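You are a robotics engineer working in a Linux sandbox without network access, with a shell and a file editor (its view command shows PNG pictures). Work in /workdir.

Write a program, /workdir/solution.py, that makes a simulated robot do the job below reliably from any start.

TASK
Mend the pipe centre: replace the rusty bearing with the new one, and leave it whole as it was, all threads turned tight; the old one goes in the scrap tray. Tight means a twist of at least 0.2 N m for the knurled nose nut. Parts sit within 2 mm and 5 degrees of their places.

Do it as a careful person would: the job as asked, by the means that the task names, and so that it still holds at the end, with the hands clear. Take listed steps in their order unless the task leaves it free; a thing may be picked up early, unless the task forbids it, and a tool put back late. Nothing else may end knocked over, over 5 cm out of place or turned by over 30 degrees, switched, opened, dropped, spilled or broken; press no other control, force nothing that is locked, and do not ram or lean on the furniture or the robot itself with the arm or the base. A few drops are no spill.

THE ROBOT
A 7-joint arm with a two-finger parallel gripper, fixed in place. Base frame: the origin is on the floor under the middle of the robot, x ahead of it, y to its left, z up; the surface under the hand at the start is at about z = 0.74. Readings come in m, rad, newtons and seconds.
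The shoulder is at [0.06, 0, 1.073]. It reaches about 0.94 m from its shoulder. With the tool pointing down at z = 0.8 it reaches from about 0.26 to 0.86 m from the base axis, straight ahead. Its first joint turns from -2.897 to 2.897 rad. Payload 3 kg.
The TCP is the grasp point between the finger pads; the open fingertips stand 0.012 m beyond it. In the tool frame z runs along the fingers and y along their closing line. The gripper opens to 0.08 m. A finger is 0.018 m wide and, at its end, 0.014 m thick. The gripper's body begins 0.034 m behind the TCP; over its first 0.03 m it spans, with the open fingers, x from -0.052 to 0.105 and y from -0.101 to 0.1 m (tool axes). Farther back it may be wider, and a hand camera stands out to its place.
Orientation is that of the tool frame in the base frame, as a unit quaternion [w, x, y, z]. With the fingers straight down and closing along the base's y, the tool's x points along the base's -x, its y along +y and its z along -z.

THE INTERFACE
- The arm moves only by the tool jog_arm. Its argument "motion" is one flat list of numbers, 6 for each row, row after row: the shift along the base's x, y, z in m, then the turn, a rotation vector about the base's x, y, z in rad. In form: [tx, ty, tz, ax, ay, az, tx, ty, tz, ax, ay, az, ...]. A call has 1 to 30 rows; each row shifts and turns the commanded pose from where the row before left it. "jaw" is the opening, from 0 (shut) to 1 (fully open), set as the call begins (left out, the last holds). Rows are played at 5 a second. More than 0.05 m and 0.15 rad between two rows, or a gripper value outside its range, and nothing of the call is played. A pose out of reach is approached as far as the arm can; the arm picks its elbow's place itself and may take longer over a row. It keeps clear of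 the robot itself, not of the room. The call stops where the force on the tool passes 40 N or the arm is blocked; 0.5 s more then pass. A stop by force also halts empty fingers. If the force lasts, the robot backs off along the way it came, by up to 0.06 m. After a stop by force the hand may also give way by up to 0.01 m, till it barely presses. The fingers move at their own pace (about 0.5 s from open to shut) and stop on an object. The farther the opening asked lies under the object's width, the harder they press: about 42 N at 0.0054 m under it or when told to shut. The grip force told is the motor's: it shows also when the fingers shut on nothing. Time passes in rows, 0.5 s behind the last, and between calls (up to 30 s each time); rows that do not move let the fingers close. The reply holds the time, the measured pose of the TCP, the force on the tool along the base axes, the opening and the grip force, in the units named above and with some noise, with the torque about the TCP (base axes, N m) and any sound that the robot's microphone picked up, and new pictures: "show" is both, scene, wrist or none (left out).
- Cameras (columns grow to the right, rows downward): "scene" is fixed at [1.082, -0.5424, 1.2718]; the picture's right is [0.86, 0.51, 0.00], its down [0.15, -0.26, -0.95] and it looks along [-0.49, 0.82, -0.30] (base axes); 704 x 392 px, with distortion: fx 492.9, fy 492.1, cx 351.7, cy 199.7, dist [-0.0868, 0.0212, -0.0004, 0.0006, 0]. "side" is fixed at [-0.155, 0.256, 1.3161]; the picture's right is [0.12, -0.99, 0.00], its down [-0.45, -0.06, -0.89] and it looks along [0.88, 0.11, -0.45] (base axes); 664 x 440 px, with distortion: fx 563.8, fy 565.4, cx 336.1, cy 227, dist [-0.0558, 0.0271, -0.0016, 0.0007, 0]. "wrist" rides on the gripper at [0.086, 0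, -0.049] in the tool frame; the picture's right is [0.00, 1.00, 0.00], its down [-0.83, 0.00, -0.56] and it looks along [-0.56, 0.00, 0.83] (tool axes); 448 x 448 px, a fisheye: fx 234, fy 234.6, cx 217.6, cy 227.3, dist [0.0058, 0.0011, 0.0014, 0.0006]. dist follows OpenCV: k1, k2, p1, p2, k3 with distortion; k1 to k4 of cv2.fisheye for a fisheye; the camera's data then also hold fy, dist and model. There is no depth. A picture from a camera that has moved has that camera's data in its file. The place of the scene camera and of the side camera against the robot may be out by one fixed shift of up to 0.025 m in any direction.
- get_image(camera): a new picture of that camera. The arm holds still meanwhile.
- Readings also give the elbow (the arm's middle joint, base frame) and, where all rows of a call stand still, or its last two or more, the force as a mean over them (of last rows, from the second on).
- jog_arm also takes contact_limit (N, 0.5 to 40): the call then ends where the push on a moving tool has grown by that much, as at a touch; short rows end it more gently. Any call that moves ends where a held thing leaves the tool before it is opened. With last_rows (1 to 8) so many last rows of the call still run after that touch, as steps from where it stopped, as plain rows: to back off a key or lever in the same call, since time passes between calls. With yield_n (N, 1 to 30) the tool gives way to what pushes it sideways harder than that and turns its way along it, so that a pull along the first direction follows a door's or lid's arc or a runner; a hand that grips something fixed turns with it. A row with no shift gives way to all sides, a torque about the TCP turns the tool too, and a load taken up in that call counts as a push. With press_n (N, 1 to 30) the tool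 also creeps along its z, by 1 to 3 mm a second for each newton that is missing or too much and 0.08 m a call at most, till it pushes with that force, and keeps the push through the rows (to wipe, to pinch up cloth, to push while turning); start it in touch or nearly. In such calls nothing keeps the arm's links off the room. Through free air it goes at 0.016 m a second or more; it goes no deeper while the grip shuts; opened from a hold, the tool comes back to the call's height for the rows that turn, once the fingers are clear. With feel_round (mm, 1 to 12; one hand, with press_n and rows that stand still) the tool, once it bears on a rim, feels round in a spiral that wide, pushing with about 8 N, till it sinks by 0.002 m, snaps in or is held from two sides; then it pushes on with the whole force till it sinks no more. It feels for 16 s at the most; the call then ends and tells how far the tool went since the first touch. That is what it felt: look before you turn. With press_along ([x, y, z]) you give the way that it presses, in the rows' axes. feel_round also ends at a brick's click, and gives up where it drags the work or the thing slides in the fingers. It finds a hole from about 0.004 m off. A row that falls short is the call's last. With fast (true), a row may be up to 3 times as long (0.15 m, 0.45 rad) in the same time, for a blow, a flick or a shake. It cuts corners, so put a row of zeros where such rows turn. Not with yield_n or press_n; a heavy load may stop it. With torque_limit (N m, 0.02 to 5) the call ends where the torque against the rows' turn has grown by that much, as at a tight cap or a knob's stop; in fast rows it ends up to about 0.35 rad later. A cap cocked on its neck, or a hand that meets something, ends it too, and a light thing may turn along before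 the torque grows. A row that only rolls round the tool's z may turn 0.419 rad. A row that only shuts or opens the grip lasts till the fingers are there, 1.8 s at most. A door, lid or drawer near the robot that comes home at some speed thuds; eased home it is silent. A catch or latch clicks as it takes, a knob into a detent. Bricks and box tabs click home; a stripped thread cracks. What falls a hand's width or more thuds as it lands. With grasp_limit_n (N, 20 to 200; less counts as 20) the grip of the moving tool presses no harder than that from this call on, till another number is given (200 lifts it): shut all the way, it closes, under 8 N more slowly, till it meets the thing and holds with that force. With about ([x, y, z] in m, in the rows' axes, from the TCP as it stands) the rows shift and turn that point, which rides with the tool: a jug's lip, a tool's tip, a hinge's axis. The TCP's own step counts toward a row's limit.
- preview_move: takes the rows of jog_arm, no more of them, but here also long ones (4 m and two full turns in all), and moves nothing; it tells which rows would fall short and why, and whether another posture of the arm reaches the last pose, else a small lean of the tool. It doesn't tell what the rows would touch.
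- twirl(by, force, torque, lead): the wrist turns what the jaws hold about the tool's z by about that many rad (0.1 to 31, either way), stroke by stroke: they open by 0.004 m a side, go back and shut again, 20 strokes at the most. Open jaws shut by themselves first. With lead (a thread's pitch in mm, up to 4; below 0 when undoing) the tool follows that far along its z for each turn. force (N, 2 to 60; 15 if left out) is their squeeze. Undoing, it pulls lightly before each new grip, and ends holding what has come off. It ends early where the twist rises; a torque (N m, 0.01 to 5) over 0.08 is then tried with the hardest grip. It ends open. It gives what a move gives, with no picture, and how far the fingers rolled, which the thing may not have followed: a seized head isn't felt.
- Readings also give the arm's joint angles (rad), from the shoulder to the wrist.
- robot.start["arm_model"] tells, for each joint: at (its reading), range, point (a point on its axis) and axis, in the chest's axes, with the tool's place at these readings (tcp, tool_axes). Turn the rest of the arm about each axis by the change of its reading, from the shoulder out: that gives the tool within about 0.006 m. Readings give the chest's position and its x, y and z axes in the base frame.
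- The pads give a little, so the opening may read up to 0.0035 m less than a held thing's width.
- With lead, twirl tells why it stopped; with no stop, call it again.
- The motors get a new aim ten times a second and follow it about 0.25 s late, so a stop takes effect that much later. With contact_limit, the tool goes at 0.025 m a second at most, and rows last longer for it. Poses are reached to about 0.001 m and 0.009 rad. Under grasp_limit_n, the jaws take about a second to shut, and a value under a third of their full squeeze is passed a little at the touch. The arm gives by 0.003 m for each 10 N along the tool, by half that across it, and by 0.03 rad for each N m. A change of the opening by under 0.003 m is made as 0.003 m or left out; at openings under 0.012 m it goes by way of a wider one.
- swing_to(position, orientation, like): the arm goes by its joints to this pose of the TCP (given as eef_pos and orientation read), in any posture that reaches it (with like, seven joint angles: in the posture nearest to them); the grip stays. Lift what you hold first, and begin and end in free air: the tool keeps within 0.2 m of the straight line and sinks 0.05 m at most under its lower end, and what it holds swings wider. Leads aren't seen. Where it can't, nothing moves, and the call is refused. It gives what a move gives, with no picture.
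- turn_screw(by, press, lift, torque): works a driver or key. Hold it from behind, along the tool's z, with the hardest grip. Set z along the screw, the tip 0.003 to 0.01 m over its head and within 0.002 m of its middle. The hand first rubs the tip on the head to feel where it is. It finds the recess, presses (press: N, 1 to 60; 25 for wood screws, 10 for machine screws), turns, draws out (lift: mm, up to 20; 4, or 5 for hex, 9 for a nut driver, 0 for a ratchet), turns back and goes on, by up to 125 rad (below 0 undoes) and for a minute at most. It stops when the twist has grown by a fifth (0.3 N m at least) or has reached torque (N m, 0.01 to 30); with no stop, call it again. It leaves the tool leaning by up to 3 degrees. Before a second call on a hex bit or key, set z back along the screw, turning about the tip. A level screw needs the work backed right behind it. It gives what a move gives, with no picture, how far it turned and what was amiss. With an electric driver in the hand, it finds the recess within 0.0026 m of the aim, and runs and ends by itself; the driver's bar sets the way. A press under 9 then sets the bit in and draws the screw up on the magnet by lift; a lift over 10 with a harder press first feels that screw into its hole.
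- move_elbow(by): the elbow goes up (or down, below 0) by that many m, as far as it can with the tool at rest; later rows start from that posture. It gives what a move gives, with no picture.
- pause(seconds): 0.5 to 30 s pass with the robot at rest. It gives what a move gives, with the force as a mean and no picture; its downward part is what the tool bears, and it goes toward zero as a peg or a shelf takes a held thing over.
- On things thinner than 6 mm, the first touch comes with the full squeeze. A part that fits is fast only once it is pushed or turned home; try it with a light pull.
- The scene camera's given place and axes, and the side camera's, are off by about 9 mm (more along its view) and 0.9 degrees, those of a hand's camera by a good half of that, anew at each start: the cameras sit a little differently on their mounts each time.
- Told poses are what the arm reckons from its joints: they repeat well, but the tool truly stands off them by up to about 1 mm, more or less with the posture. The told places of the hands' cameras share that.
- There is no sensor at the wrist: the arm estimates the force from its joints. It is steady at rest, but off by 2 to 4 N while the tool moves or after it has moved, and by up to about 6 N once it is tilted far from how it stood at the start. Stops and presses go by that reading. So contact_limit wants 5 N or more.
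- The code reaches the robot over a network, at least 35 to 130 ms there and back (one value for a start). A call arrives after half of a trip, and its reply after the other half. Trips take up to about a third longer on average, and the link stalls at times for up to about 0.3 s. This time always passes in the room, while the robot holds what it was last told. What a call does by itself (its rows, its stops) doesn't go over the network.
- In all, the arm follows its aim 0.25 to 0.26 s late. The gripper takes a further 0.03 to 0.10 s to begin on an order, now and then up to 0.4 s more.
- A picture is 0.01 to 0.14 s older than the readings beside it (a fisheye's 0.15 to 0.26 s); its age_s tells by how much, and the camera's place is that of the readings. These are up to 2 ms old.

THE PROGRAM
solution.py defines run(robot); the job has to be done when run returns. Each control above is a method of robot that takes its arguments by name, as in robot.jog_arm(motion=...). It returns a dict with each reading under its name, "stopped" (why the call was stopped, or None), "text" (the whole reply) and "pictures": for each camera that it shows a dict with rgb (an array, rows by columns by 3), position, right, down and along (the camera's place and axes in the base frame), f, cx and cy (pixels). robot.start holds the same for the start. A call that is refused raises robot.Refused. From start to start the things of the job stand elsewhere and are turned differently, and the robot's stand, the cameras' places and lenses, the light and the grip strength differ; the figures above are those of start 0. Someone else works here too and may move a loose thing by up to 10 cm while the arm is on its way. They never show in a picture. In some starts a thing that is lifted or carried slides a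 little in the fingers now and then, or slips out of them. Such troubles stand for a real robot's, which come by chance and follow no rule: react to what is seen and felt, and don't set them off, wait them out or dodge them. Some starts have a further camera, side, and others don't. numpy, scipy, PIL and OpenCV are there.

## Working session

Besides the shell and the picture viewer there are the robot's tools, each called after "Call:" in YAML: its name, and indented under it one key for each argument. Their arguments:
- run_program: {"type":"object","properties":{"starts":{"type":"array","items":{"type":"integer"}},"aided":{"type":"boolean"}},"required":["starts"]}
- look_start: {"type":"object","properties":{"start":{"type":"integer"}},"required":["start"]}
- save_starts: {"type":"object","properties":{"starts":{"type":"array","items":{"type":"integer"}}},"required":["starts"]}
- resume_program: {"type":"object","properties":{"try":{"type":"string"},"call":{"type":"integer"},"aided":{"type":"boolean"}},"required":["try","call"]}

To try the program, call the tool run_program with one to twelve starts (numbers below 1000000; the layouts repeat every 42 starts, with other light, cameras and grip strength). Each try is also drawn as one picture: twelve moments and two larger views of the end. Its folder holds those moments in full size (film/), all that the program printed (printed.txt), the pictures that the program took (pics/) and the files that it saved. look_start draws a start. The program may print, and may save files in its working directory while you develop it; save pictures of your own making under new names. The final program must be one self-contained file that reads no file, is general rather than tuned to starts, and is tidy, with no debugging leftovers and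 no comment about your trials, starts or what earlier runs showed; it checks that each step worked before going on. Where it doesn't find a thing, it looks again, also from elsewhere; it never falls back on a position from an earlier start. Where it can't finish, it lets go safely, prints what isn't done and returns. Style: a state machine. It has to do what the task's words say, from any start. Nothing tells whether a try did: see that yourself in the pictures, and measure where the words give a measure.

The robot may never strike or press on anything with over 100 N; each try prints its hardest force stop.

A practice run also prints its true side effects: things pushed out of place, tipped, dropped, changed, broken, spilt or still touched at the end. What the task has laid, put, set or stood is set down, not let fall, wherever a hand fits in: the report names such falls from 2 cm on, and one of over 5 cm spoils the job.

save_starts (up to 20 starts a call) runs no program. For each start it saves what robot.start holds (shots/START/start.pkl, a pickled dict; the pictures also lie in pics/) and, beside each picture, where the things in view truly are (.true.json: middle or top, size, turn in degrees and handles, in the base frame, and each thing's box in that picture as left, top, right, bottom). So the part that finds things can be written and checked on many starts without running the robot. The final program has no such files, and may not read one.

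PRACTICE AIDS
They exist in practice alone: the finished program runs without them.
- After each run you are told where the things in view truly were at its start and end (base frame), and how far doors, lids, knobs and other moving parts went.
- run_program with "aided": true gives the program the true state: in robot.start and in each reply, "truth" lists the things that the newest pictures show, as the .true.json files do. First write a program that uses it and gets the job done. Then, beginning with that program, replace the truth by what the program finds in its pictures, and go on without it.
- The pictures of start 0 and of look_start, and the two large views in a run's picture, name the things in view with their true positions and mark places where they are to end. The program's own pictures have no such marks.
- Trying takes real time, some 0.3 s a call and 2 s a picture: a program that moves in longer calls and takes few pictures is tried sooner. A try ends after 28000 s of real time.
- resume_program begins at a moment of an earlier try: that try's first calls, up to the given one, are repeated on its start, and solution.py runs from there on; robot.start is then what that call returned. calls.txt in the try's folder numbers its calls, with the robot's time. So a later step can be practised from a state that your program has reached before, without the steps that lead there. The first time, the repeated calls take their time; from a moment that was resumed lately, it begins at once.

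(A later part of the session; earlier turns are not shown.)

Call:
run_program:
  starts: [84,86,89,90,91,95,97,98,101,102,117,105]
  aided: true

```text
start 84: the program ran to its end; ended at 842 s after 611 calls; force stops 0; side effects: none; picture: runs/018_start84/film.png
truly, at the start (base frame, m): new bearing middle [0.606, 0.56, 0.746], turned -14.0 degrees; centre cone middle [0.488, 0.559, 0.802], turned -45.0 degrees; retaining collar middle [0.488, 0.559, 0.828], turned -45.0 degrees; knurled nose nut middle [0.488, 0.559, 0.838], turned -45.0 degrees; centre scrap top [0.63, 0.408, 0.744], turned -16.0 degrees
truly, at the end (base frame, m): new bearing middle [0.488, 0.559, 0.79], turned -52.0 degrees; centre cone middle [0.488, 0.559, 0.802], turned -60.0 degrees; retaining collar middle [0.487, 0.559, 0.828], turned -81.0 degrees; knurled nose nut middle [0.488, 0.559, 0.838], turned -133.0 degrees; rusty bearing middle [0.629, 0.412, 0.75], turned -44.0 degrees; centre scrap top [0.63, 0.408, 0.744], turned -16.0 degrees; scrap tray middle [0.63, 0.408, 0.752], turned -16.0 degrees; leaflet middle [0.737, 0.723, 0.873], turned -34.0 degrees
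#542 tighten, nose nut: it turns under 0.17 N m
#609 The nose nut holds against 0.22 N m.
#611 Done: the pipe centre is mended.

start 86: the program ran to its end; ended at 551 s after 400 calls; force stops 0; side effects: none; picture: runs/018_start86/film.png
truly, at the start (base frame, m): new bearing middle [0.445, 0.619, 0.746], turned -157.0 degrees; centre cone middle [0.488, 0.488, 0.802], turned -45.0 degrees; retaining collar middle [0.488, 0.488, 0.828], turned -45.0 degrees; knurled nose nut middle [0.488, 0.488, 0.838], turned -45.0 degrees; centre scrap top [0.581, 0.251, 0.744], turned -34.0 degrees
truly, at the end (base frame, m): new bearing middle [0.445, 0.619, 0.746], turned -157.0 degrees; bearing spacer middle [0.328, 0.329, 0.746], turned -43.0 degrees; small front bearing middle [0.328, 0.529, 0.745], turned -45.0 degrees; centre cone middle [0.607, 0.408, 0.76], turned -45.0 degrees; retaining collar middle [0.428, 0.348, 0.744], turned -96.0 degrees; knurled nose nut middle [0.349, 0.428, 0.746], turned 109.0 degrees; rusty bearing middle [0.571, 0.367, 0.76], turned 157.0 degrees; centre scrap top [0.584, 0.245, 0.744], turned -35.0 degrees; leaflet middle [0.737, 0.606, 0.873], turned -55.0 degrees; spindle grease tub middle [0.403, 1.068, 0.775], turned 45.0 degrees
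#208 scrap, rusty bearing: it slipped out of the fingers
#238 search, rusty bearing: it is nowhere to be seen
#268 search, rusty bearing: it is nowhere to be seen
#298 search, rusty bearing: it is nowhere to be seen
#332 search, rusty bearing: it is nowhere to be seen
#365 search, rusty bearing: it is nowhere to be seen
#396 search, rusty bearing: it is nowhere to be seen
#400 Not done: the rusty bearing is not in the scrap tray; the new bearing is not in its place; the spacer is not in its place; the small bearing is not in

start 89: the program ran to its end; ended at 785 s after 543 calls; force stops 0; side effects: none; picture: runs/018_start89/film.png
truly, at the start (base frame, m): new bearing middle [0.297, 0.714, 0.746], turned 176.0 degrees; centre cone middle [0.417, 0.559, 0.802], turned -45.0 degrees; retaining collar middle [0.417, 0.559, 0.828], turned -45.0 degrees; knurled nose nut middle [0.417, 0.559, 0.838], turned -45.0 degrees; centre scrap top [0.554, 0.27, 0.744], turned -16.0 degrees; scrap tray middle [0.554, 0.27, 0.752], turned -16.0 degrees
truly, at the end (base frame, m): new bearing middle [0.417, 0.558, 0.79], turned 177.0 degrees; centre cone middle [0.417, 0.559, 0.802], turned -89.0 degrees; retaining collar middle [0.417, 0.558, 0.828], turned -64.0 degrees; knurled nose nut middle [0.417, 0.559, 0.838], turned 124.0 degrees; rusty bearing middle [0.551, 0.27, 0.75], turned -133.0 degrees; centre scrap top [0.554, 0.27, 0.744], turned -16.0 degrees; leaflet middle [0.545, 0.821, 0.873], turned -31.0 degrees; scrap tray middle [0.554, 0.27, 0.752], turned -16.0 degrees
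#541 The nose nut holds against 0.29 N m.
#543 Done: the pipe centre is mended.

start 90: the program ran to its end; ended at 870 s after 653 calls; force stops 0; side effects: none; picture: runs/018_start90/film.png
truly, at the start (base frame, m): new bearing middle [0.382, 0.445, 0.746], turned -127.0 degrees; centre cone middle [0.382, 0.594, 0.802], turned -45.0 degrees; retaining collar middle [0.382, 0.594, 0.828], turned -45.0 degrees; knurled nose nut middle [0.382, 0.594, 0.838], turned -45.0 degrees; centre scrap top [0.517, 0.401, 0.744], turned -34.0 degrees
truly, at the end (base frame, m): new bearing middle [0.382, 0.594, 0.79], turned -134.0 degrees; centre cone middle [0.382, 0.594, 0.802], turned -48.0 degrees; retaining collar middle [0.381, 0.594, 0.828], turned -60.0 degrees; knurled nose nut middle [-0.084, 0.747, 0.753], turned -109.0 degrees; rusty bearing middle [0.512, 0.402, 0.75], turned -169.0 degrees; centre scrap top [0.517, 0.401, 0.744], turned -34.0 degrees
#310 fetch, small bearing: it slipped out of the fingers
#378 fetch, cone: it slipped out of the fingers
#475 fit, nose nut: it slipped out of the fingers
#518 search, nose nut: it is nowhere to be seen
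#554 fetch, nose nut: the jaws shut to 12 mm, which is not the nose nut
#573 fetch, nose nut: the jaws shut to 12 mm, which is not the nose nut
#591 fetch, nose nut: the jaws shut to 12 mm, which is not the nose nut
#610 fetch, nose nut: the jaws shut to 12 mm, which is not the nose nut
#630 fetch, nose nut: the jaws shut to 12 mm, which is not the nose nut
#649 fetch, nose nut: the jaws shut to 12 mm, which is not the nose nut
#653 Not done: the nose nut is not in its place; the nose nut is not tight

start 91: the program ran to its end; ended at 779 s after 559 calls; force stops 0; side effects: none; picture: runs/018_start91/film.png
truly, at the start (base frame, m): new bearing middle [0.533, 0.395, 0.746], turned 76.0 degrees; centre cone middle [0.573, 0.502, 0.802], turned 135.0 degrees; retaining collar middle [0.573, 0.502, 0.828], turned 135.0 degrees; knurled nose nut middle [0.573, 0.502, 0.838], turned 135.0 degrees; centre scrap top [0.288, 0.718, 0.744], turned 143.0 degrees; leaflet middle [0.428, 0.264, 0.873], turned 140.0 degrees; shim case middle [0.007, 0.573, 0.757], turned 129.0 degrees
truly, at the end (base frame, m): new bearing middle [0.573, 0.502, 0.79], turned 81.0 degrees; centre cone middle [0.573, 0.502, 0.802], turned 135.0 degrees; retaining collar middle [0.573, 0.502, 0.828], turned 116.0 degrees; knurled nose nut middle [0.573, 0.502, 0.838], turned 80.0 degrees; rusty bearing middle [0.287, 0.719, 0.75], turned 86.0 degrees; centre scrap top [0.288, 0.718, 0.744], turned 143.0 degrees; leaflet middle [0.428, 0.264, 0.873], turned 140.0 degrees; scrap tray middle [0.288, 0.718, 0.752], turned 143.0 degrees
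#557 The nose nut holds against 0.27 N m.
#559 Done: the pipe centre is mended.

start 95: the program ran to its end; ended at 726 s after 538 calls; force stops 0; side effects: none; picture: runs/018_start95/film.png
truly, at the start (base frame, m): new bearing middle [0.271, 0.707, 0.746], turned -74.0 degrees; centre cone middle [0.382, 0.594, 0.802], turned -45.0 degrees; retaining collar middle [0.382, 0.594, 0.828], turned -45.0 degrees; knurled nose nut middle [0.382, 0.594, 0.838], turned -45.0 degrees; centre scrap top [0.655, 0.453, 0.744], turned -84.0 degrees
truly, at the end (base frame, m): new bearing middle [0.382, 0.594, 0.79], turned -70.0 degrees; centre cone middle [0.382, 0.594, 0.802], turned -60.0 degrees; retaining collar middle [0.382, 0.593, 0.828], turned -18.0 degrees; knurled nose nut middle [0.382, 0.594, 0.838], turned 156.0 degrees; rusty bearing middle [0.651, 0.456, 0.75], turned -39.0 degrees; centre scrap top [0.655, 0.453, 0.744], turned -84.0 degrees; leaflet middle [0.556, 0.831, 0.873], turned -47.0 degrees; scrap tray middle [0.655, 0.453, 0.752], turned -84.0 degrees
#536 The nose nut holds against 0.36 N m.
#538 Done: the pipe centre is mended.

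start 97: the program ran to its end; ended at 725 s after 533 calls; force stops 0; side effects: none; picture: runs/018_start97/film.png
truly, at the start (base frame, m): new bearing middle [0.376, 0.596, 0.746], turned 18.0 degrees; centre cone middle [0.488, 0.488, 0.802], turned -45.0 degrees; retaining collar middle [0.488, 0.488, 0.828], turned -45.0 degrees; knurled nose nut middle [0.488, 0.488, 0.838], turned -45.0 degrees; centre scrap top [0.796, 0.358, 0.744], turned -74.0 degrees
truly, at the end (base frame, m): new bearing middle [0.488, 0.488, 0.79], turned 21.0 degrees; centre cone middle [0.488, 0.488, 0.802], turned -49.0 degrees; retaining collar middle [0.487, 0.488, 0.828], turned -94.0 degrees; knurled nose nut middle [0.488, 0.488, 0.838], turned -114.0 degrees; rusty bearing middle [0.797, 0.363, 0.75], turned 8.0 degrees; centre scrap top [0.796, 0.358, 0.744], turned -74.0 degrees; leaflet middle [0.631, 0.684, 0.873], turned -43.0 degrees; scrap tray middle [0.796, 0.358, 0.752], turned -74.0 degrees
#150 park, cone: it slipped out of the fingers
#531 The nose nut holds against 0.24 N m.
#533 Done: the pipe centre is mended.

start 98: the program ran to its end; ended at 804 s after 557 calls; force stops 1, the hardest at 40 N; side effects: none; picture: runs/018_start98/film.png
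truly, at the start (base frame, m): new bearing middle [0.399, 0.577, 0.746], turned -27.0 degrees; centre cone middle [0.523, 0.594, 0.802], turned -45.0 degrees; retaining collar middle [0.523, 0.594, 0.828], turned -45.0 degrees; knurled nose nut middle [0.523, 0.594, 0.838], turned -45.0 degrees; centre scrap top [0.609, 0.364, 0.744], turned -23.0 degrees
truly, at the end (base frame, m): new bearing middle [0.524, 0.594, 0.79], turned -20.0 degrees; centre cone middle [0.523, 0.594, 0.802], turned -53.0 degrees; retaining collar middle [0.523, 0.594, 0.828], turned -63.0 degrees; knurled nose nut middle [0.523, 0.594, 0.838], turned -36.0 degrees; rusty bearing middle [0.607, 0.369, 0.75], turned -112.0 degrees; centre scrap top [0.609, 0.364, 0.744], turned -23.0 degrees; leaflet middle [0.686, 0.826, 0.873], turned -42.0 degrees; scrap tray middle [0.609, 0.364, 0.752], turned -23.0 degrees
#348 fetch, cone: the jaws shut to 0 mm, which is not the cone
#555 The nose nut holds against 0.29 N m.
#557 Done: the pipe centre is mended.

start 101: the program ran to its end; ended at 816 s after 576 calls; force stops 0; side effects: none; picture: runs/018_start101/film.png
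truly, at the start (base frame, m): new bearing middle [0.215, 0.723, 0.746], turned -54.0 degrees; centre cone middle [0.453, 0.594, 0.802], turned -45.0 degrees; retaining collar middle [0.453, 0.594, 0.828], turned -45.0 degrees; knurled nose nut middle [0.453, 0.594, 0.838], turned -45.0 degrees; centre scrap top [0.728, 0.349, 0.744], turned -55.0 degrees
truly, at the end (base frame, m): new bearing middle [0.453, 0.594, 0.79], turned -59.0 degrees; centre cone middle [0.452, 0.594, 0.802], turned -45.0 degrees; retaining collar middle [0.453, 0.594, 0.828], turned -63.0 degrees; knurled nose nut middle [0.453, 0.594, 0.838], turned 112.0 degrees; rusty bearing middle [0.725, 0.354, 0.75], turned -16.0 degrees; centre scrap top [0.728, 0.349, 0.744], turned -55.0 degrees; leaflet middle [0.565, 0.835, 0.873], turned -42.0 degrees; scrap tray middle [0.728, 0.349, 0.752], turned -55.0 degrees
#274 fetch, spacer: the jaws shut to 0 mm, which is not the spacer
#574 The nose nut holds against 0.35 N m.
#576 Done: the pipe centre is mended.

start 102: the program ran to its end; ended at 743 s after 550 calls; force stops 0; side effects: none; picture: runs/018_start102/film.png
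truly, at the start (base frame, m): new bearing middle [0.372, 0.672, 0.746], turned 55.0 degrees; centre cone middle [0.488, 0.559, 0.802], turned -45.0 degrees; retaining collar middle [0.488, 0.559, 0.828], turned -45.0 degrees; knurled nose nut middle [0.488, 0.559, 0.838], turned -45.0 degrees; centre scrap top [0.729, 0.497, 0.744], turned -51.0 degrees
truly, at the end (base frame, m): new bearing middle [0.488, 0.559, 0.79], turned 57.0 degrees; centre cone middle [0.488, 0.559, 0.802], turned 0.0 degrees; retaining collar middle [0.488, 0.559, 0.828], turned -79.0 degrees; knurled nose nut middle [0.488, 0.559, 0.838], turned 106.0 degrees; rusty bearing middle [0.729, 0.502, 0.75], turned -1.0 degrees; centre scrap top [0.729, 0.497, 0.744], turned -51.0 degrees; scrap tray middle [0.729, 0.497, 0.752], turned -51.0 degrees; leaflet middle [0.808, 0.699, 0.873], turned -42.0 degrees
#548 The nose nut holds against 0.34 N m.
#550 Done: the pipe centre is mended.

start 117: the program ran to its end; ended at 888 s after 659 calls; force stops 0; side effects: none; picture: runs/018_start117/film.png
truly, at the start (base frame, m): new bearing middle [0.558, 0.337, 0.746], turned 80.0 degrees; centre cone middle [0.573, 0.502, 0.802], turned 135.0 degrees; retaining collar middle [0.573, 0.502, 0.828], turned 135.0 degrees; knurled nose nut middle [0.573, 0.502, 0.838], turned 135.0 degrees; centre scrap top [0.383, 0.644, 0.744], turned 145.0 degrees; leaflet middle [0.36, 0.27, 0.873], turned 138.0 degrees
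truly, at the end (base frame, m): new bearing middle [0.573, 0.502, 0.79], turned 76.0 degrees; centre cone middle [0.573, 0.503, 0.802], turned 30.0 degrees; retaining collar middle [0.573, 0.502, 0.828], turned 131.0 degrees; knurled nose nut middle [0.573, 0.502, 0.838], turned -166.0 degrees; rusty bearing middle [0.38, 0.644, 0.75], turned 79.0 degrees; centre scrap top [0.383, 0.643, 0.744], turned 145.0 degrees; scrap tray middle [0.383, 0.643, 0.752], turned 145.0 degrees; leaflet middle [0.36, 0.27, 0.873], turned 138.0 degrees
#110 park, nose nut: it slipped out of the fingers
#149 search, nose nut: it is nowhere to be seen
#188 search, nose nut: it is nowhere to be seen
#657 The nose nut holds against 0.33 N m.
#659 Done: the pipe centre is mended.

start 105: the program ran to its end; ended at 913 s after 653 calls; force stops 0; side effects: none; picture: runs/018_start105/film.png
truly, at the start (base frame, m): new bearing middle [0.348, 0.601, 0.746], turned -83.0 degrees; centre cone middle [0.453, 0.523, 0.802], turned -45.0 degrees; retaining collar middle [0.453, 0.523, 0.828], turned -45.0 degrees; knurled nose nut middle [0.453, 0.523, 0.838], turned -45.0 degrees; centre scrap top [0.584, 0.306, 0.744], turned -28.0 degrees
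truly, at the end (base frame, m): new bearing middle [0.453, 0.523, 0.79], turned -79.0 degrees; centre cone middle [0.453, 0.523, 0.802], turned -43.0 degrees; retaining collar middle [0.452, 0.523, 0.828], turned -93.0 degrees; knurled nose nut middle [0.453, 0.523, 0.838], turned -130.0 degrees; rusty bearing middle [0.582, 0.311, 0.75], turned -81.0 degrees; centre scrap top [0.584, 0.306, 0.744], turned -28.0 degrees; leaflet middle [0.661, 0.663, 0.873], turned -46.0 degrees; scrap tray middle [0.584, 0.306, 0.752], turned -28.0 degrees
#125 lift_off, collar: it slipped out of the fingers
#192 park, small bearing: it slipped out of the fingers
#303 fit, spacer: it slipped out of the fingers
#353 fetch, small bearing: the jaws shut to 0 mm, which is not the small bearing
#397 fetch, small bearing: it slipped out of the fingers
#651 The nose nut holds against 0.25 N m.
#653 Done: the pipe centre is mended.
```

```bash
cd /workdir && wc -l src/*.py && ls runs | tail -30 && cat lg.sh build.sh ed.py
```

```text
  105 src/a_head.py
  145 src/b_arm.py
  151 src/c_plan.py
  272 src/d_vision.py
   54 src/dev.py
  688 src/e_job.py
 1415 total
016_start54
016_start64
016_start68
016_start72
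016_start75
016_start78
017_start43
017_start45
017_start46
017_start50
017_start52
017_start54
017_start58
017_start61
017_start68
017_start70
017_start75
017_start78
018_start101
018_start102
018_start105
018_start117
018_start84
018_start86
018_start89
018_start90
018_start91
018_start95
018_start97
018_start98
#!/bin/bash
# lg.sh run_dir regex : compact log lines
grep -E "$2" $1/log.txt | awk '{ if ($1 ~ /^[0-9]+$/) { split($5,p,","); s=""; for(i=14;i<=NF&&i<=22;i++) s=s" "$i; print $1,$3,"z"p[3],$6,$8,$9,$11,substr(s,1,60)} else print substr($0,1,200)}'
#!/bin/bash
# build.sh final | dev | truth [hook.py]
cd /workdir
cat src/a_head.py src/b_arm.py src/c_plan.py $(ls src/d_*.py 2>/dev/null) src/e_job.py > solution.py
if [ "$1" != final ]; then
  cat src/dev.py >> solution.py
  [ "$1" = truth ] && echo "USE_TRUTH=True" >> solution.py || echo "USE_TRUTH=False" >> solution.py
  [ -n "$2" ] && cat $2 >> solution.py
fi
python3 -c "import ast;ast.parse(open('solution.py').read())" && wc -l solution.py
def sub(path,old,new,cnt=1):
    s=open(path).read(); assert s.count(old)>=1,(path,old[:60]); open(path,'w').write(s.replace(old,new) if cnt==0 else s.replace(old,new,cnt))
def between(path,a,b,new):
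    s=open(path).read(); i=s.index(a); j=s.index(b,i) if b else len(s); open(path,'w').write(s[:i]+new+s[j:])
H,A,C,D,J,V=['/workdir/src/%s.py'%n for n in('a_head','b_arm','c_plan','d_vision','e_job','dev')]
```

```bash
cd /workdir && cat src/a_head.py src/b_arm.py
```

```text
"""Mend the pipe centre: swap its rusty bearing for the new one.

A state machine takes the nut, collar, cone, small bearing and spacer off the spindle and parks them on the table,
puts the rusty bearing in the scrap tray, builds the centre up again round the new bearing and tightens the nut.
Things are found with the wrist camera; the spindle's axis and the seat of each part are checked by touch.
"""
from collections import Counter
from typing import NamedTuple

import cv2
import numpy as np
from scipy.optimize import least_squares
from scipy.spatial import cKDTree
from scipy.spatial.transform import Rotation

# ---------------------------------------------------------------- the work (metres, newtons, radians)

TABLE = 0.74
SPINDLE_TIP = 0.1005          # over the table
PITCH = 0.00125
THREAD = 0.0075               # the nut's travel from loose to home
PLATE_SIZE = (0.100, 0.076, 0.014)
TRAY_SIZE = (0.130, 0.100, 0.025)
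TRAY_FLOOR = 0.004
LEAFLET_SIZE = (0.420, 0.193, 0.265)
LEAFLET_RIDGE = 0.045         # how far its top edge stands behind its middle


class Part(NamedTuple):
    name: str
    radius: float
    height: float
    seat: float               # its foot over the table, when it is home on the spindle
    rim: float                # its foot over the table, when it meets the last edge on its way there
    hold: float               # the TCP over its foot, when it is gripped
    push: float               # the force that seats it


NUT = Part("nose nut", 0.013, 0.012, 0.092, 0.1020, 0.0142, 5)
COLLAR = Part("collar", 0.014, 0.008, 0.084, 0.1005, 0.0138, 10)
CONE = Part("cone", 0.029, 0.041, 0.042, 0.0560, 0.0265, 20)
SMALL = Part("small bearing", 0.016, 0.010, 0.068, 0.0835, 0.0142, 33)
SPACER = Part("spacer", 0.013, 0.012, 0.056, 0.0675, 0.0142, 10)
RUSTY = Part("rusty bearing", 0.020, 0.012, 0.044, 0.0675, 0.0142, 33)
NEW = Part("new bearing", 0.020, 0.012, 0.044, 0.0675, 0.0160, 33)
BUILD = (NEW, SPACER, SMALL, CONE, COLLAR, NUT)

# ---------------------------------------------------------------- the robot

FINGERTIP = 0.0123            # beyond the TCP
PALM = 0.034                  # behind the TCP
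FULL_OPENING = 0.08
GIVE = 0.00042                # of the arm, for each newton
TWIST_GIVE = 0.03             # of the arm, for each N m
UPPER_ARM, FOREARM, WRIST_OFFSET, WRIST_TO_TCP = 0.3266, 0.3928, 0.088, 0.207
FOREARM_CRANK = 0.212         # between the forearm's axis and the line from elbow to wrist
ROLL_RANGE = (-3.2, 1.5)      # of the last joint, as far as the elbow stays up
UP = np.array([0.0, 0.0, 1.0])
DOWN = np.diag([-1.0, 1.0, -1.0])


def heading(angle):
    return np.array([np.cos(angle), np.sin(angle)])


def turn(axis, angle):
    return Rotation.from_euler(axis, angle).as_matrix()


def point(xy, z):
    return np.array([xy[0], xy[1], z], float)


def span(a, b):
    """The level distance between two points."""
    return float(np.hypot(a[0] - b[0], a[1] - b[1]))


class Pose(NamedTuple):
    """The TCP, the hand's turn about the vertical (not wrapped) and its tilt, camera side up, about the jaws' line."""
    p: np.ndarray
    yaw: float
    tilt: float = 0.0

    @property
    def rot(self):
        return turn("z", self.yaw) @ DOWN @ turn("y", self.tilt)

    def at(self, z):
        return self._replace(p=point(self.p, z))

    def raised(self, dz):
        return self.at(self.p[2] + dz)

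    def turned(self, angle):
        return self._replace(yaw=self.yaw + angle)

    def towards(self, other, share):
        return Pose(*(a + share * (b - a) for a, b in zip(self, other)))


class Trouble(Exception):
    """A step did not work; the state machine decides what to try next."""


# ---------------------------------------------------------------- moving the arm


class Arm:
    """Turns poses into rows for jog_arm and keeps track of the commanded pose, the aim."""

    def __init__(self, robot):
        self.robot = robot
        self.reading = robot.start
        self.held = None
        self.take_aim_from_reading()

    @property
    def position(self):
        return np.array(self.reading["eef_pos"], float)

    @property
    def rot(self):
        return Rotation.from_quat(np.roll(self.reading["orientation"], -1)).as_matrix()

    @property
    def pose(self):
        p, rot = self.position, self.rot
        yaw = np.arctan2(-rot[0, 1], rot[1, 1])
        roughly = np.arctan2(p[1], p[0]) - self.reading["joint angles"][6]
        return Pose(p, yaw + 2 * np.pi * np.round((roughly - yaw) / (2 * np.pi)), np.arcsin(rot[2, 0]))

    @property
    def force(self):
        return np.array(self.reading.get("mean force", self.reading["ft_force"]), float)

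    @property
    def twist(self):
        """The twist on the upright hand: the mean of the arm's estimate and of what its lag behind the aim tells."""
        return (self.reading["wrist_torque"][2] + (self.pose.yaw - self.aim.yaw) / TWIST_GIVE) / 2

    @property
    def opening(self):
        return self.reading["width"]

    def take_aim_from_reading(self):
        self.aim, self.aim_rot = self.pose, self.rot

    def jog(self, rows, **options):
        """Plays the rows; tells why they were stopped, if they were."""
        self.reading = self.robot.jog_arm(motion=[float(v) for v in np.ravel(rows)], **options)
        stopped = self.reading["stopped"]
        if stopped and "row's line" in stopped:
            self.aim = self.aim.at(self.position[2])
        elif stopped or "press_n" in options:
            self.take_aim_from_reading()
        if self.held and (self.opening < 0.6 * 2 * self.held.radius or "left the tool" in (stopped or "")):
            self.held = None
            raise Trouble("it slipped out of the fingers")
        if "leant on" in self.reading["text"] or "blocked" in (stopped or ""):
            raise Trouble("the arm touches something")
        return stopped

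    def move(self, goal, pace=0.04, swing=0.13, settle=0, **options):
        """Goes straight to the goal, by at most pace and swing for each row, then stands still for settle rows."""
        start = self.aim
        slack = Rotation.from_matrix(self.aim_rot @ start.rot.T).as_rotvec()
        angle = np.hypot(goal.yaw - start.yaw, goal.tilt - start.tilt) + np.linalg.norm(slack)
        count = int(np.ceil(max(np.linalg.norm(goal.p - start.p) / pace, angle / swing, 1)))
        shares = list(np.arange(1, count + 1) / count) + [1.0] * settle
        for first in range(0, len(shares), 30):
            rows = []
            for share in shares[first:first + 30]:
                pose = start.towards(goal, share)
                rot = Rotation.from_rotvec(slack * (1 - share)).as_matrix() @ pose.rot
                rows.append([*(pose.p - self.aim.p), *Rotation.from_matrix(rot @ self.aim_rot.T).as_rotvec()])
                self.aim, self.aim_rot = pose, rot
            stopped = self.jog(np.round(rows, 7), **options)
            if stopped:
                return stopped
        return None

    def go(self, goal, **options):
        """A move through free air."""
        stopped = self.move(goal, **options)
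        if stopped:
            raise Trouble(f"a move was stopped: {stopped}")

    def roll(self, angle, rise=0.0, swing=0.4):
        """Turns the upright hand about its own axis."""
        count = int(abs(angle) / swing) + 1
        row = np.array([0, 0, rise, 0, 0, angle]) / count
        self.aim, self.aim_rot = self.aim.turned(angle).raised(rise), turn("z", angle) @ self.aim_rot
        if self.jog([row] * count):
            raise Trouble("a turn of the hand was stopped")

    def rest(self, rows=2, **options):
        return self.jog(np.zeros((rows, 6)), **options)

    def trim(self, share=0.7):
        """In free air: takes the following error into the aim, so that the next move makes up for it."""
        lean = Rotation.from_matrix(self.rot @ self.aim_rot.T).as_rotvec()
        self.aim = self.aim._replace(p=self.aim.p + share * (self.position - self.aim.p))
        self.aim_rot = Rotation.from_rotvec(share * lean).as_matrix() @ self.aim_rot

    def open(self, width):
        self.held = None
        self.rest(1, jaw=min(width / FULL_OPENING, 1.0))

    def grip(self, part):
        """Shuts the jaws and checks by their opening that they hold the part."""
        for _ in range(2):
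            self.rest(1, jaw=0.0)
        if not -0.004 < self.opening - 2 * part.radius < 0.0015:
            raise Trouble(f"the jaws shut to {1000 * self.opening:.0f} mm, which is not the {part.name}")
        self.held = part

    def lower(self, z, limit=8, pace=0.003):
        """Goes down gently to z or till something is in the way; tells how far above z it ended."""
        for _ in range(4):
            before = self.position[2]
            stopped = self.move(self.aim.at(z), pace=pace, contact_limit=limit)
            if not stopped or self.position[2] > before - 0.001:
                break
            pace = 0.0015
        return self.position[2] - z

    def press(self, force, floor=-np.inf):
        """Pushes down step by step, shedding side loads, till it sinks no more under the force or is at the floor."""
        firm = 0
        for _ in range(40):
            z = self.position[2]
            step = np.clip((force - self.force[2]) * GIVE, 0.0, 0.004)
            aside = np.clip(self.force[:2] * GIVE / 2, -0.001, 0.001) if self.force[2] > 4 else np.zeros(2)
            self.move(self.aim._replace(p=self.aim.p + [*aside, -step]), settle=2)
            firm = firm + 1 if self.force[2] > force - 2.5 and z - self.position[2] < 0.0003 else 0
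            if firm == 2 or self.position[2] < floor:
                break
        return self.position[2]

    def relax(self):
        """Brings the aim back to where the hand is, so that it pushes on nothing."""
        self.move(self.aim._replace(p=self.position))

    def look(self):
        """A wrist picture taken at rest."""
        self.rest(1, show="wrist")
        return self.reading["pictures"]["wrist"]
```

```bash
cd /workdir && cat src/c_plan.py
```

```text
# ---------------------------------------------------------------- keeping clear of things


class Place(NamedTuple):
    """Where a thing stands on the table."""
    xy: np.ndarray
    yaw: float

    def to_base(self, points):
        return points @ turn("z", self.yaw).T + point(self.xy, TABLE)

    def covers(self, xy, size):
        """Whether the point lies on the thing, which is of this length and width."""
        return (np.abs(turn("z", -self.yaw)[:2, :2] @ (xy - self.xy)) < np.array(size[:2]) / 2).all()


def lattice(*sides):
    """Points that fill a box, given as (from, to, count) for each axis."""
    return np.stack(np.meshgrid(*(np.linspace(*side) for side in sides)), -1).reshape(-1, len(sides))


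def outline(length, width, z, count=4):
    """Points along the sides of a level rectangle."""
    points = lattice((-length / 2, length / 2, count + 1), (-width / 2, width / 2, count), (z, z, 1))
    return points[(np.abs(points[:, :2]) > (length / 2 - 1e-6, width / 2 - 1e-6)).any(1)]


def disc(xy, radius, z):
    rim = heading(np.linspace(0, 2 * np.pi, 16, endpoint=False)).T * radius
    return np.c_[np.vstack([rim, rim / 2, [0, 0]]) + xy, np.full(33, z)]


def leaflet_points():
    width, depth, height = LEAFLET_SIZE
    x, side, up = lattice((-width / 2, width / 2, 29), (-depth / 2, depth / 2, 2), (0, 1, 20)).T
    return np.c_[x, side + up * (LEAFLET_RIDGE - side), up * height]


def hand_boxes(opening, held):
    """The hand as boxes in the tool frame, each from one corner to the other; the fingers come first."""
    tips, roots = opening / 2 + 0.016, opening / 2 + 0.027
    load = held.radius if held else 0.0105
    return np.array([[(-load, -tips, -0.008), (load, tips, held.hold if held else FINGERTIP)],
                     [(-0.0105, -roots, -PALM), (0.0105, roots, -0.008)],
                     [(-0.032, -0.103, -0.105), (0.032, 0.103, -PALM)],
                     [(0.03, -0.022, -0.095), (0.105, 0.022, -PALM)],
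                     [(-0.052, -0.03, -0.1), (-0.03, 0.03, -0.045)]])


def distance_to_rod(points, a, b):
    share = np.clip((points - a) @ (b - a) / np.dot(b - a, b - a), 0, 1)
    return np.linalg.norm(points - a - share[:, None] * (b - a), axis=1).min()


class Planner:
    """Picks postures and ways that are within reach and clear of the things on the table."""
    AMPLE = 0.025

    def __init__(self, start):
        self.shoulder = np.array(start["chest position"]) + start["arm_model"]["point"][1]

    def bearing(self, p):
        return float(np.arctan2(p[1] - self.shoulder[1], p[0] - self.shoulder[0]))

    def polar(self, bearing, distance, z):
        return point(self.shoulder[:2] + distance * heading(bearing), z)

    def posture(self, pose):
        """With the elbow up: the elbow, the wrist, the direction of the forearm, and the reach to spare."""
        axis = pose.rot[:, 2]
        head = pose.p - WRIST_TO_TCP * axis
        along = point(heading(self.bearing(head)), 0)
        for _ in range(3):
            across = along - (along @ axis) * axis
            wrist = head - WRIST_OFFSET * across / np.linalg.norm(across)
            out, rise = span(wrist, self.shoulder), wrist[2] - self.shoulder[2]
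            far = np.hypot(out, rise)
            bend = np.arccos(np.clip((FOREARM ** 2 + far ** 2 - UPPER_ARM ** 2) / (2 * FOREARM * far), -1, 1))
            chord, along = (point(np.cos(slope) * heading(self.bearing(wrist)), np.sin(slope))
                            for slope in np.arctan2(rise, out) - bend - np.array([0, FOREARM_CRANK]))
        return wrist - FOREARM * chord, wrist, along, UPPER_ARM + FOREARM - far

    def spare(self, pose):
        return self.posture(pose)[-1]

    def clearance(self, pose, obstacles, opening, held=None):
        """The least gap between the robot and the obstacles or the table, counted up to AMPLE."""
        elbow, wrist, along, spare = self.posture(pose)
        if spare < 0.003:
            return spare - 0.05
        rot, boxes = pose.rot, hand_boxes(opening, held)
        middles, halves = boxes.mean(1), (boxes[:, 1] - boxes[:, 0]) / 2
        lowest = pose.p[2] + middles[2:] @ rot[2] - halves[2:] @ np.abs(rot[2])
        local = (obstacles - pose.p) @ rot
        outside = np.abs(local[np.linalg.norm(local, axis=1) < 0.2] - middles[:, None]) - halves[:, None]
        gaps = np.linalg.norm(np.maximum(outside, 0), axis=2) + np.minimum(outside.max(2), 0)
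        axis = rot[:, 2]
        hinge = np.cross(along, axis) / np.linalg.norm(np.cross(along, axis))
        return min(self.AMPLE, gaps.min(initial=1.0), 2 * (lowest.min() - TABLE),
                   distance_to_rod(obstacles, pose.p - 0.14 * axis, pose.p - 0.22 * axis) - 0.07,
                   distance_to_rod(obstacles, wrist, pose.p - WRIST_TO_TCP * axis) - 0.06,
                   distance_to_rod(obstacles, wrist - 0.075 * hinge, wrist + 0.075 * hinge) - 0.058,
                   distance_to_rod(obstacles, wrist, wrist - 0.38 * along) - 0.06,
                   np.linalg.norm(obstacles - elbow, axis=1).min() - 0.135)

    def yaws(self, xy, step=np.pi / 12):
        """The turns that the hand can have over a place."""
        return self.bearing(xy) - np.arange(np.ceil(ROLL_RANGE[0] / step), ROLL_RANGE[1] / step) * step

    def best(self, choices, obstacles, opening, yaw, held=None):
        """Of the choices, each a list of poses, the one that is clear, upright and near the given yaw; or None."""
        def merit(poses):
            gap = min(self.clearance(pose, obstacles, opening, held) for pose in poses)
            roll = self.bearing(poses[0].p) - poses[0].yaw
            strain = max(0.0, abs(roll - np.mean(ROLL_RANGE)) - 1.6)
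            spare = min(self.spare(poses[0]), 0.01)
            worth = gap + spare - 0.012 * abs(poses[0].tilt) - 0.003 * strain - 0.001 * abs(poses[0].yaw - yaw)
            return worth if gap > 0.002 else -np.inf

        merits = [merit(poses) for poses in choices]
        return choices[int(np.argmax(merits))] if merits and max(merits) > -np.inf else None

    def within_reach(self, pose):
        """The pose, drawn towards the shoulder as far as needed."""
        while self.spare(pose) <= 0.003:
            pose = pose._replace(p=pose.p - 0.005 * point(heading(self.bearing(pose.p)), 0))
        return pose

    def way(self, start, goal, obstacles, opening, held):
        """Poses that lead to the goal: up, across and down, at the least height that is clear."""
        def gap(poses):
            gaps = [self.AMPLE]
            for a, b in zip(poses, poses[1:]):
                count = int(np.linalg.norm(b.p - a.p) / 0.015 + abs(b.yaw - a.yaw) / 0.15) + 3
                gaps += [self.clearance(a.towards(b, s), obstacles, opening, held) for s in np.linspace(0, 1, count)]
            return min(gaps)

        enough = min(0.012, gap([start, start]) - 0.002, gap([goal, goal]) - 0.002)
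        ways, top = [], max(start.p[2], goal.p[2])
        for z in [top] + [z for z in TABLE + np.array([0.16, 0.21, 0.27, 0.34, 0.41]) if z > top]:
            over_start, over_goal = self.within_reach(start.at(z)), self.within_reach(goal.at(z))
            middle = over_start.towards(over_goal, 0.5)
            inside = middle._replace(p=self.polar(self.bearing(middle.p), span(middle.p, self.shoulder) - 0.06, z))
            for between in ([], [self.within_reach(middle)], [self.within_reach(inside)]):
                poses = [start, over_start, *between, over_goal, goal]
                ways.append((gap(poses), poses[1:]))
                if ways[-1][0] >= enough:
                    return ways[-1][1]
        return max(ways, key=lambda way: way[0])[1]
```

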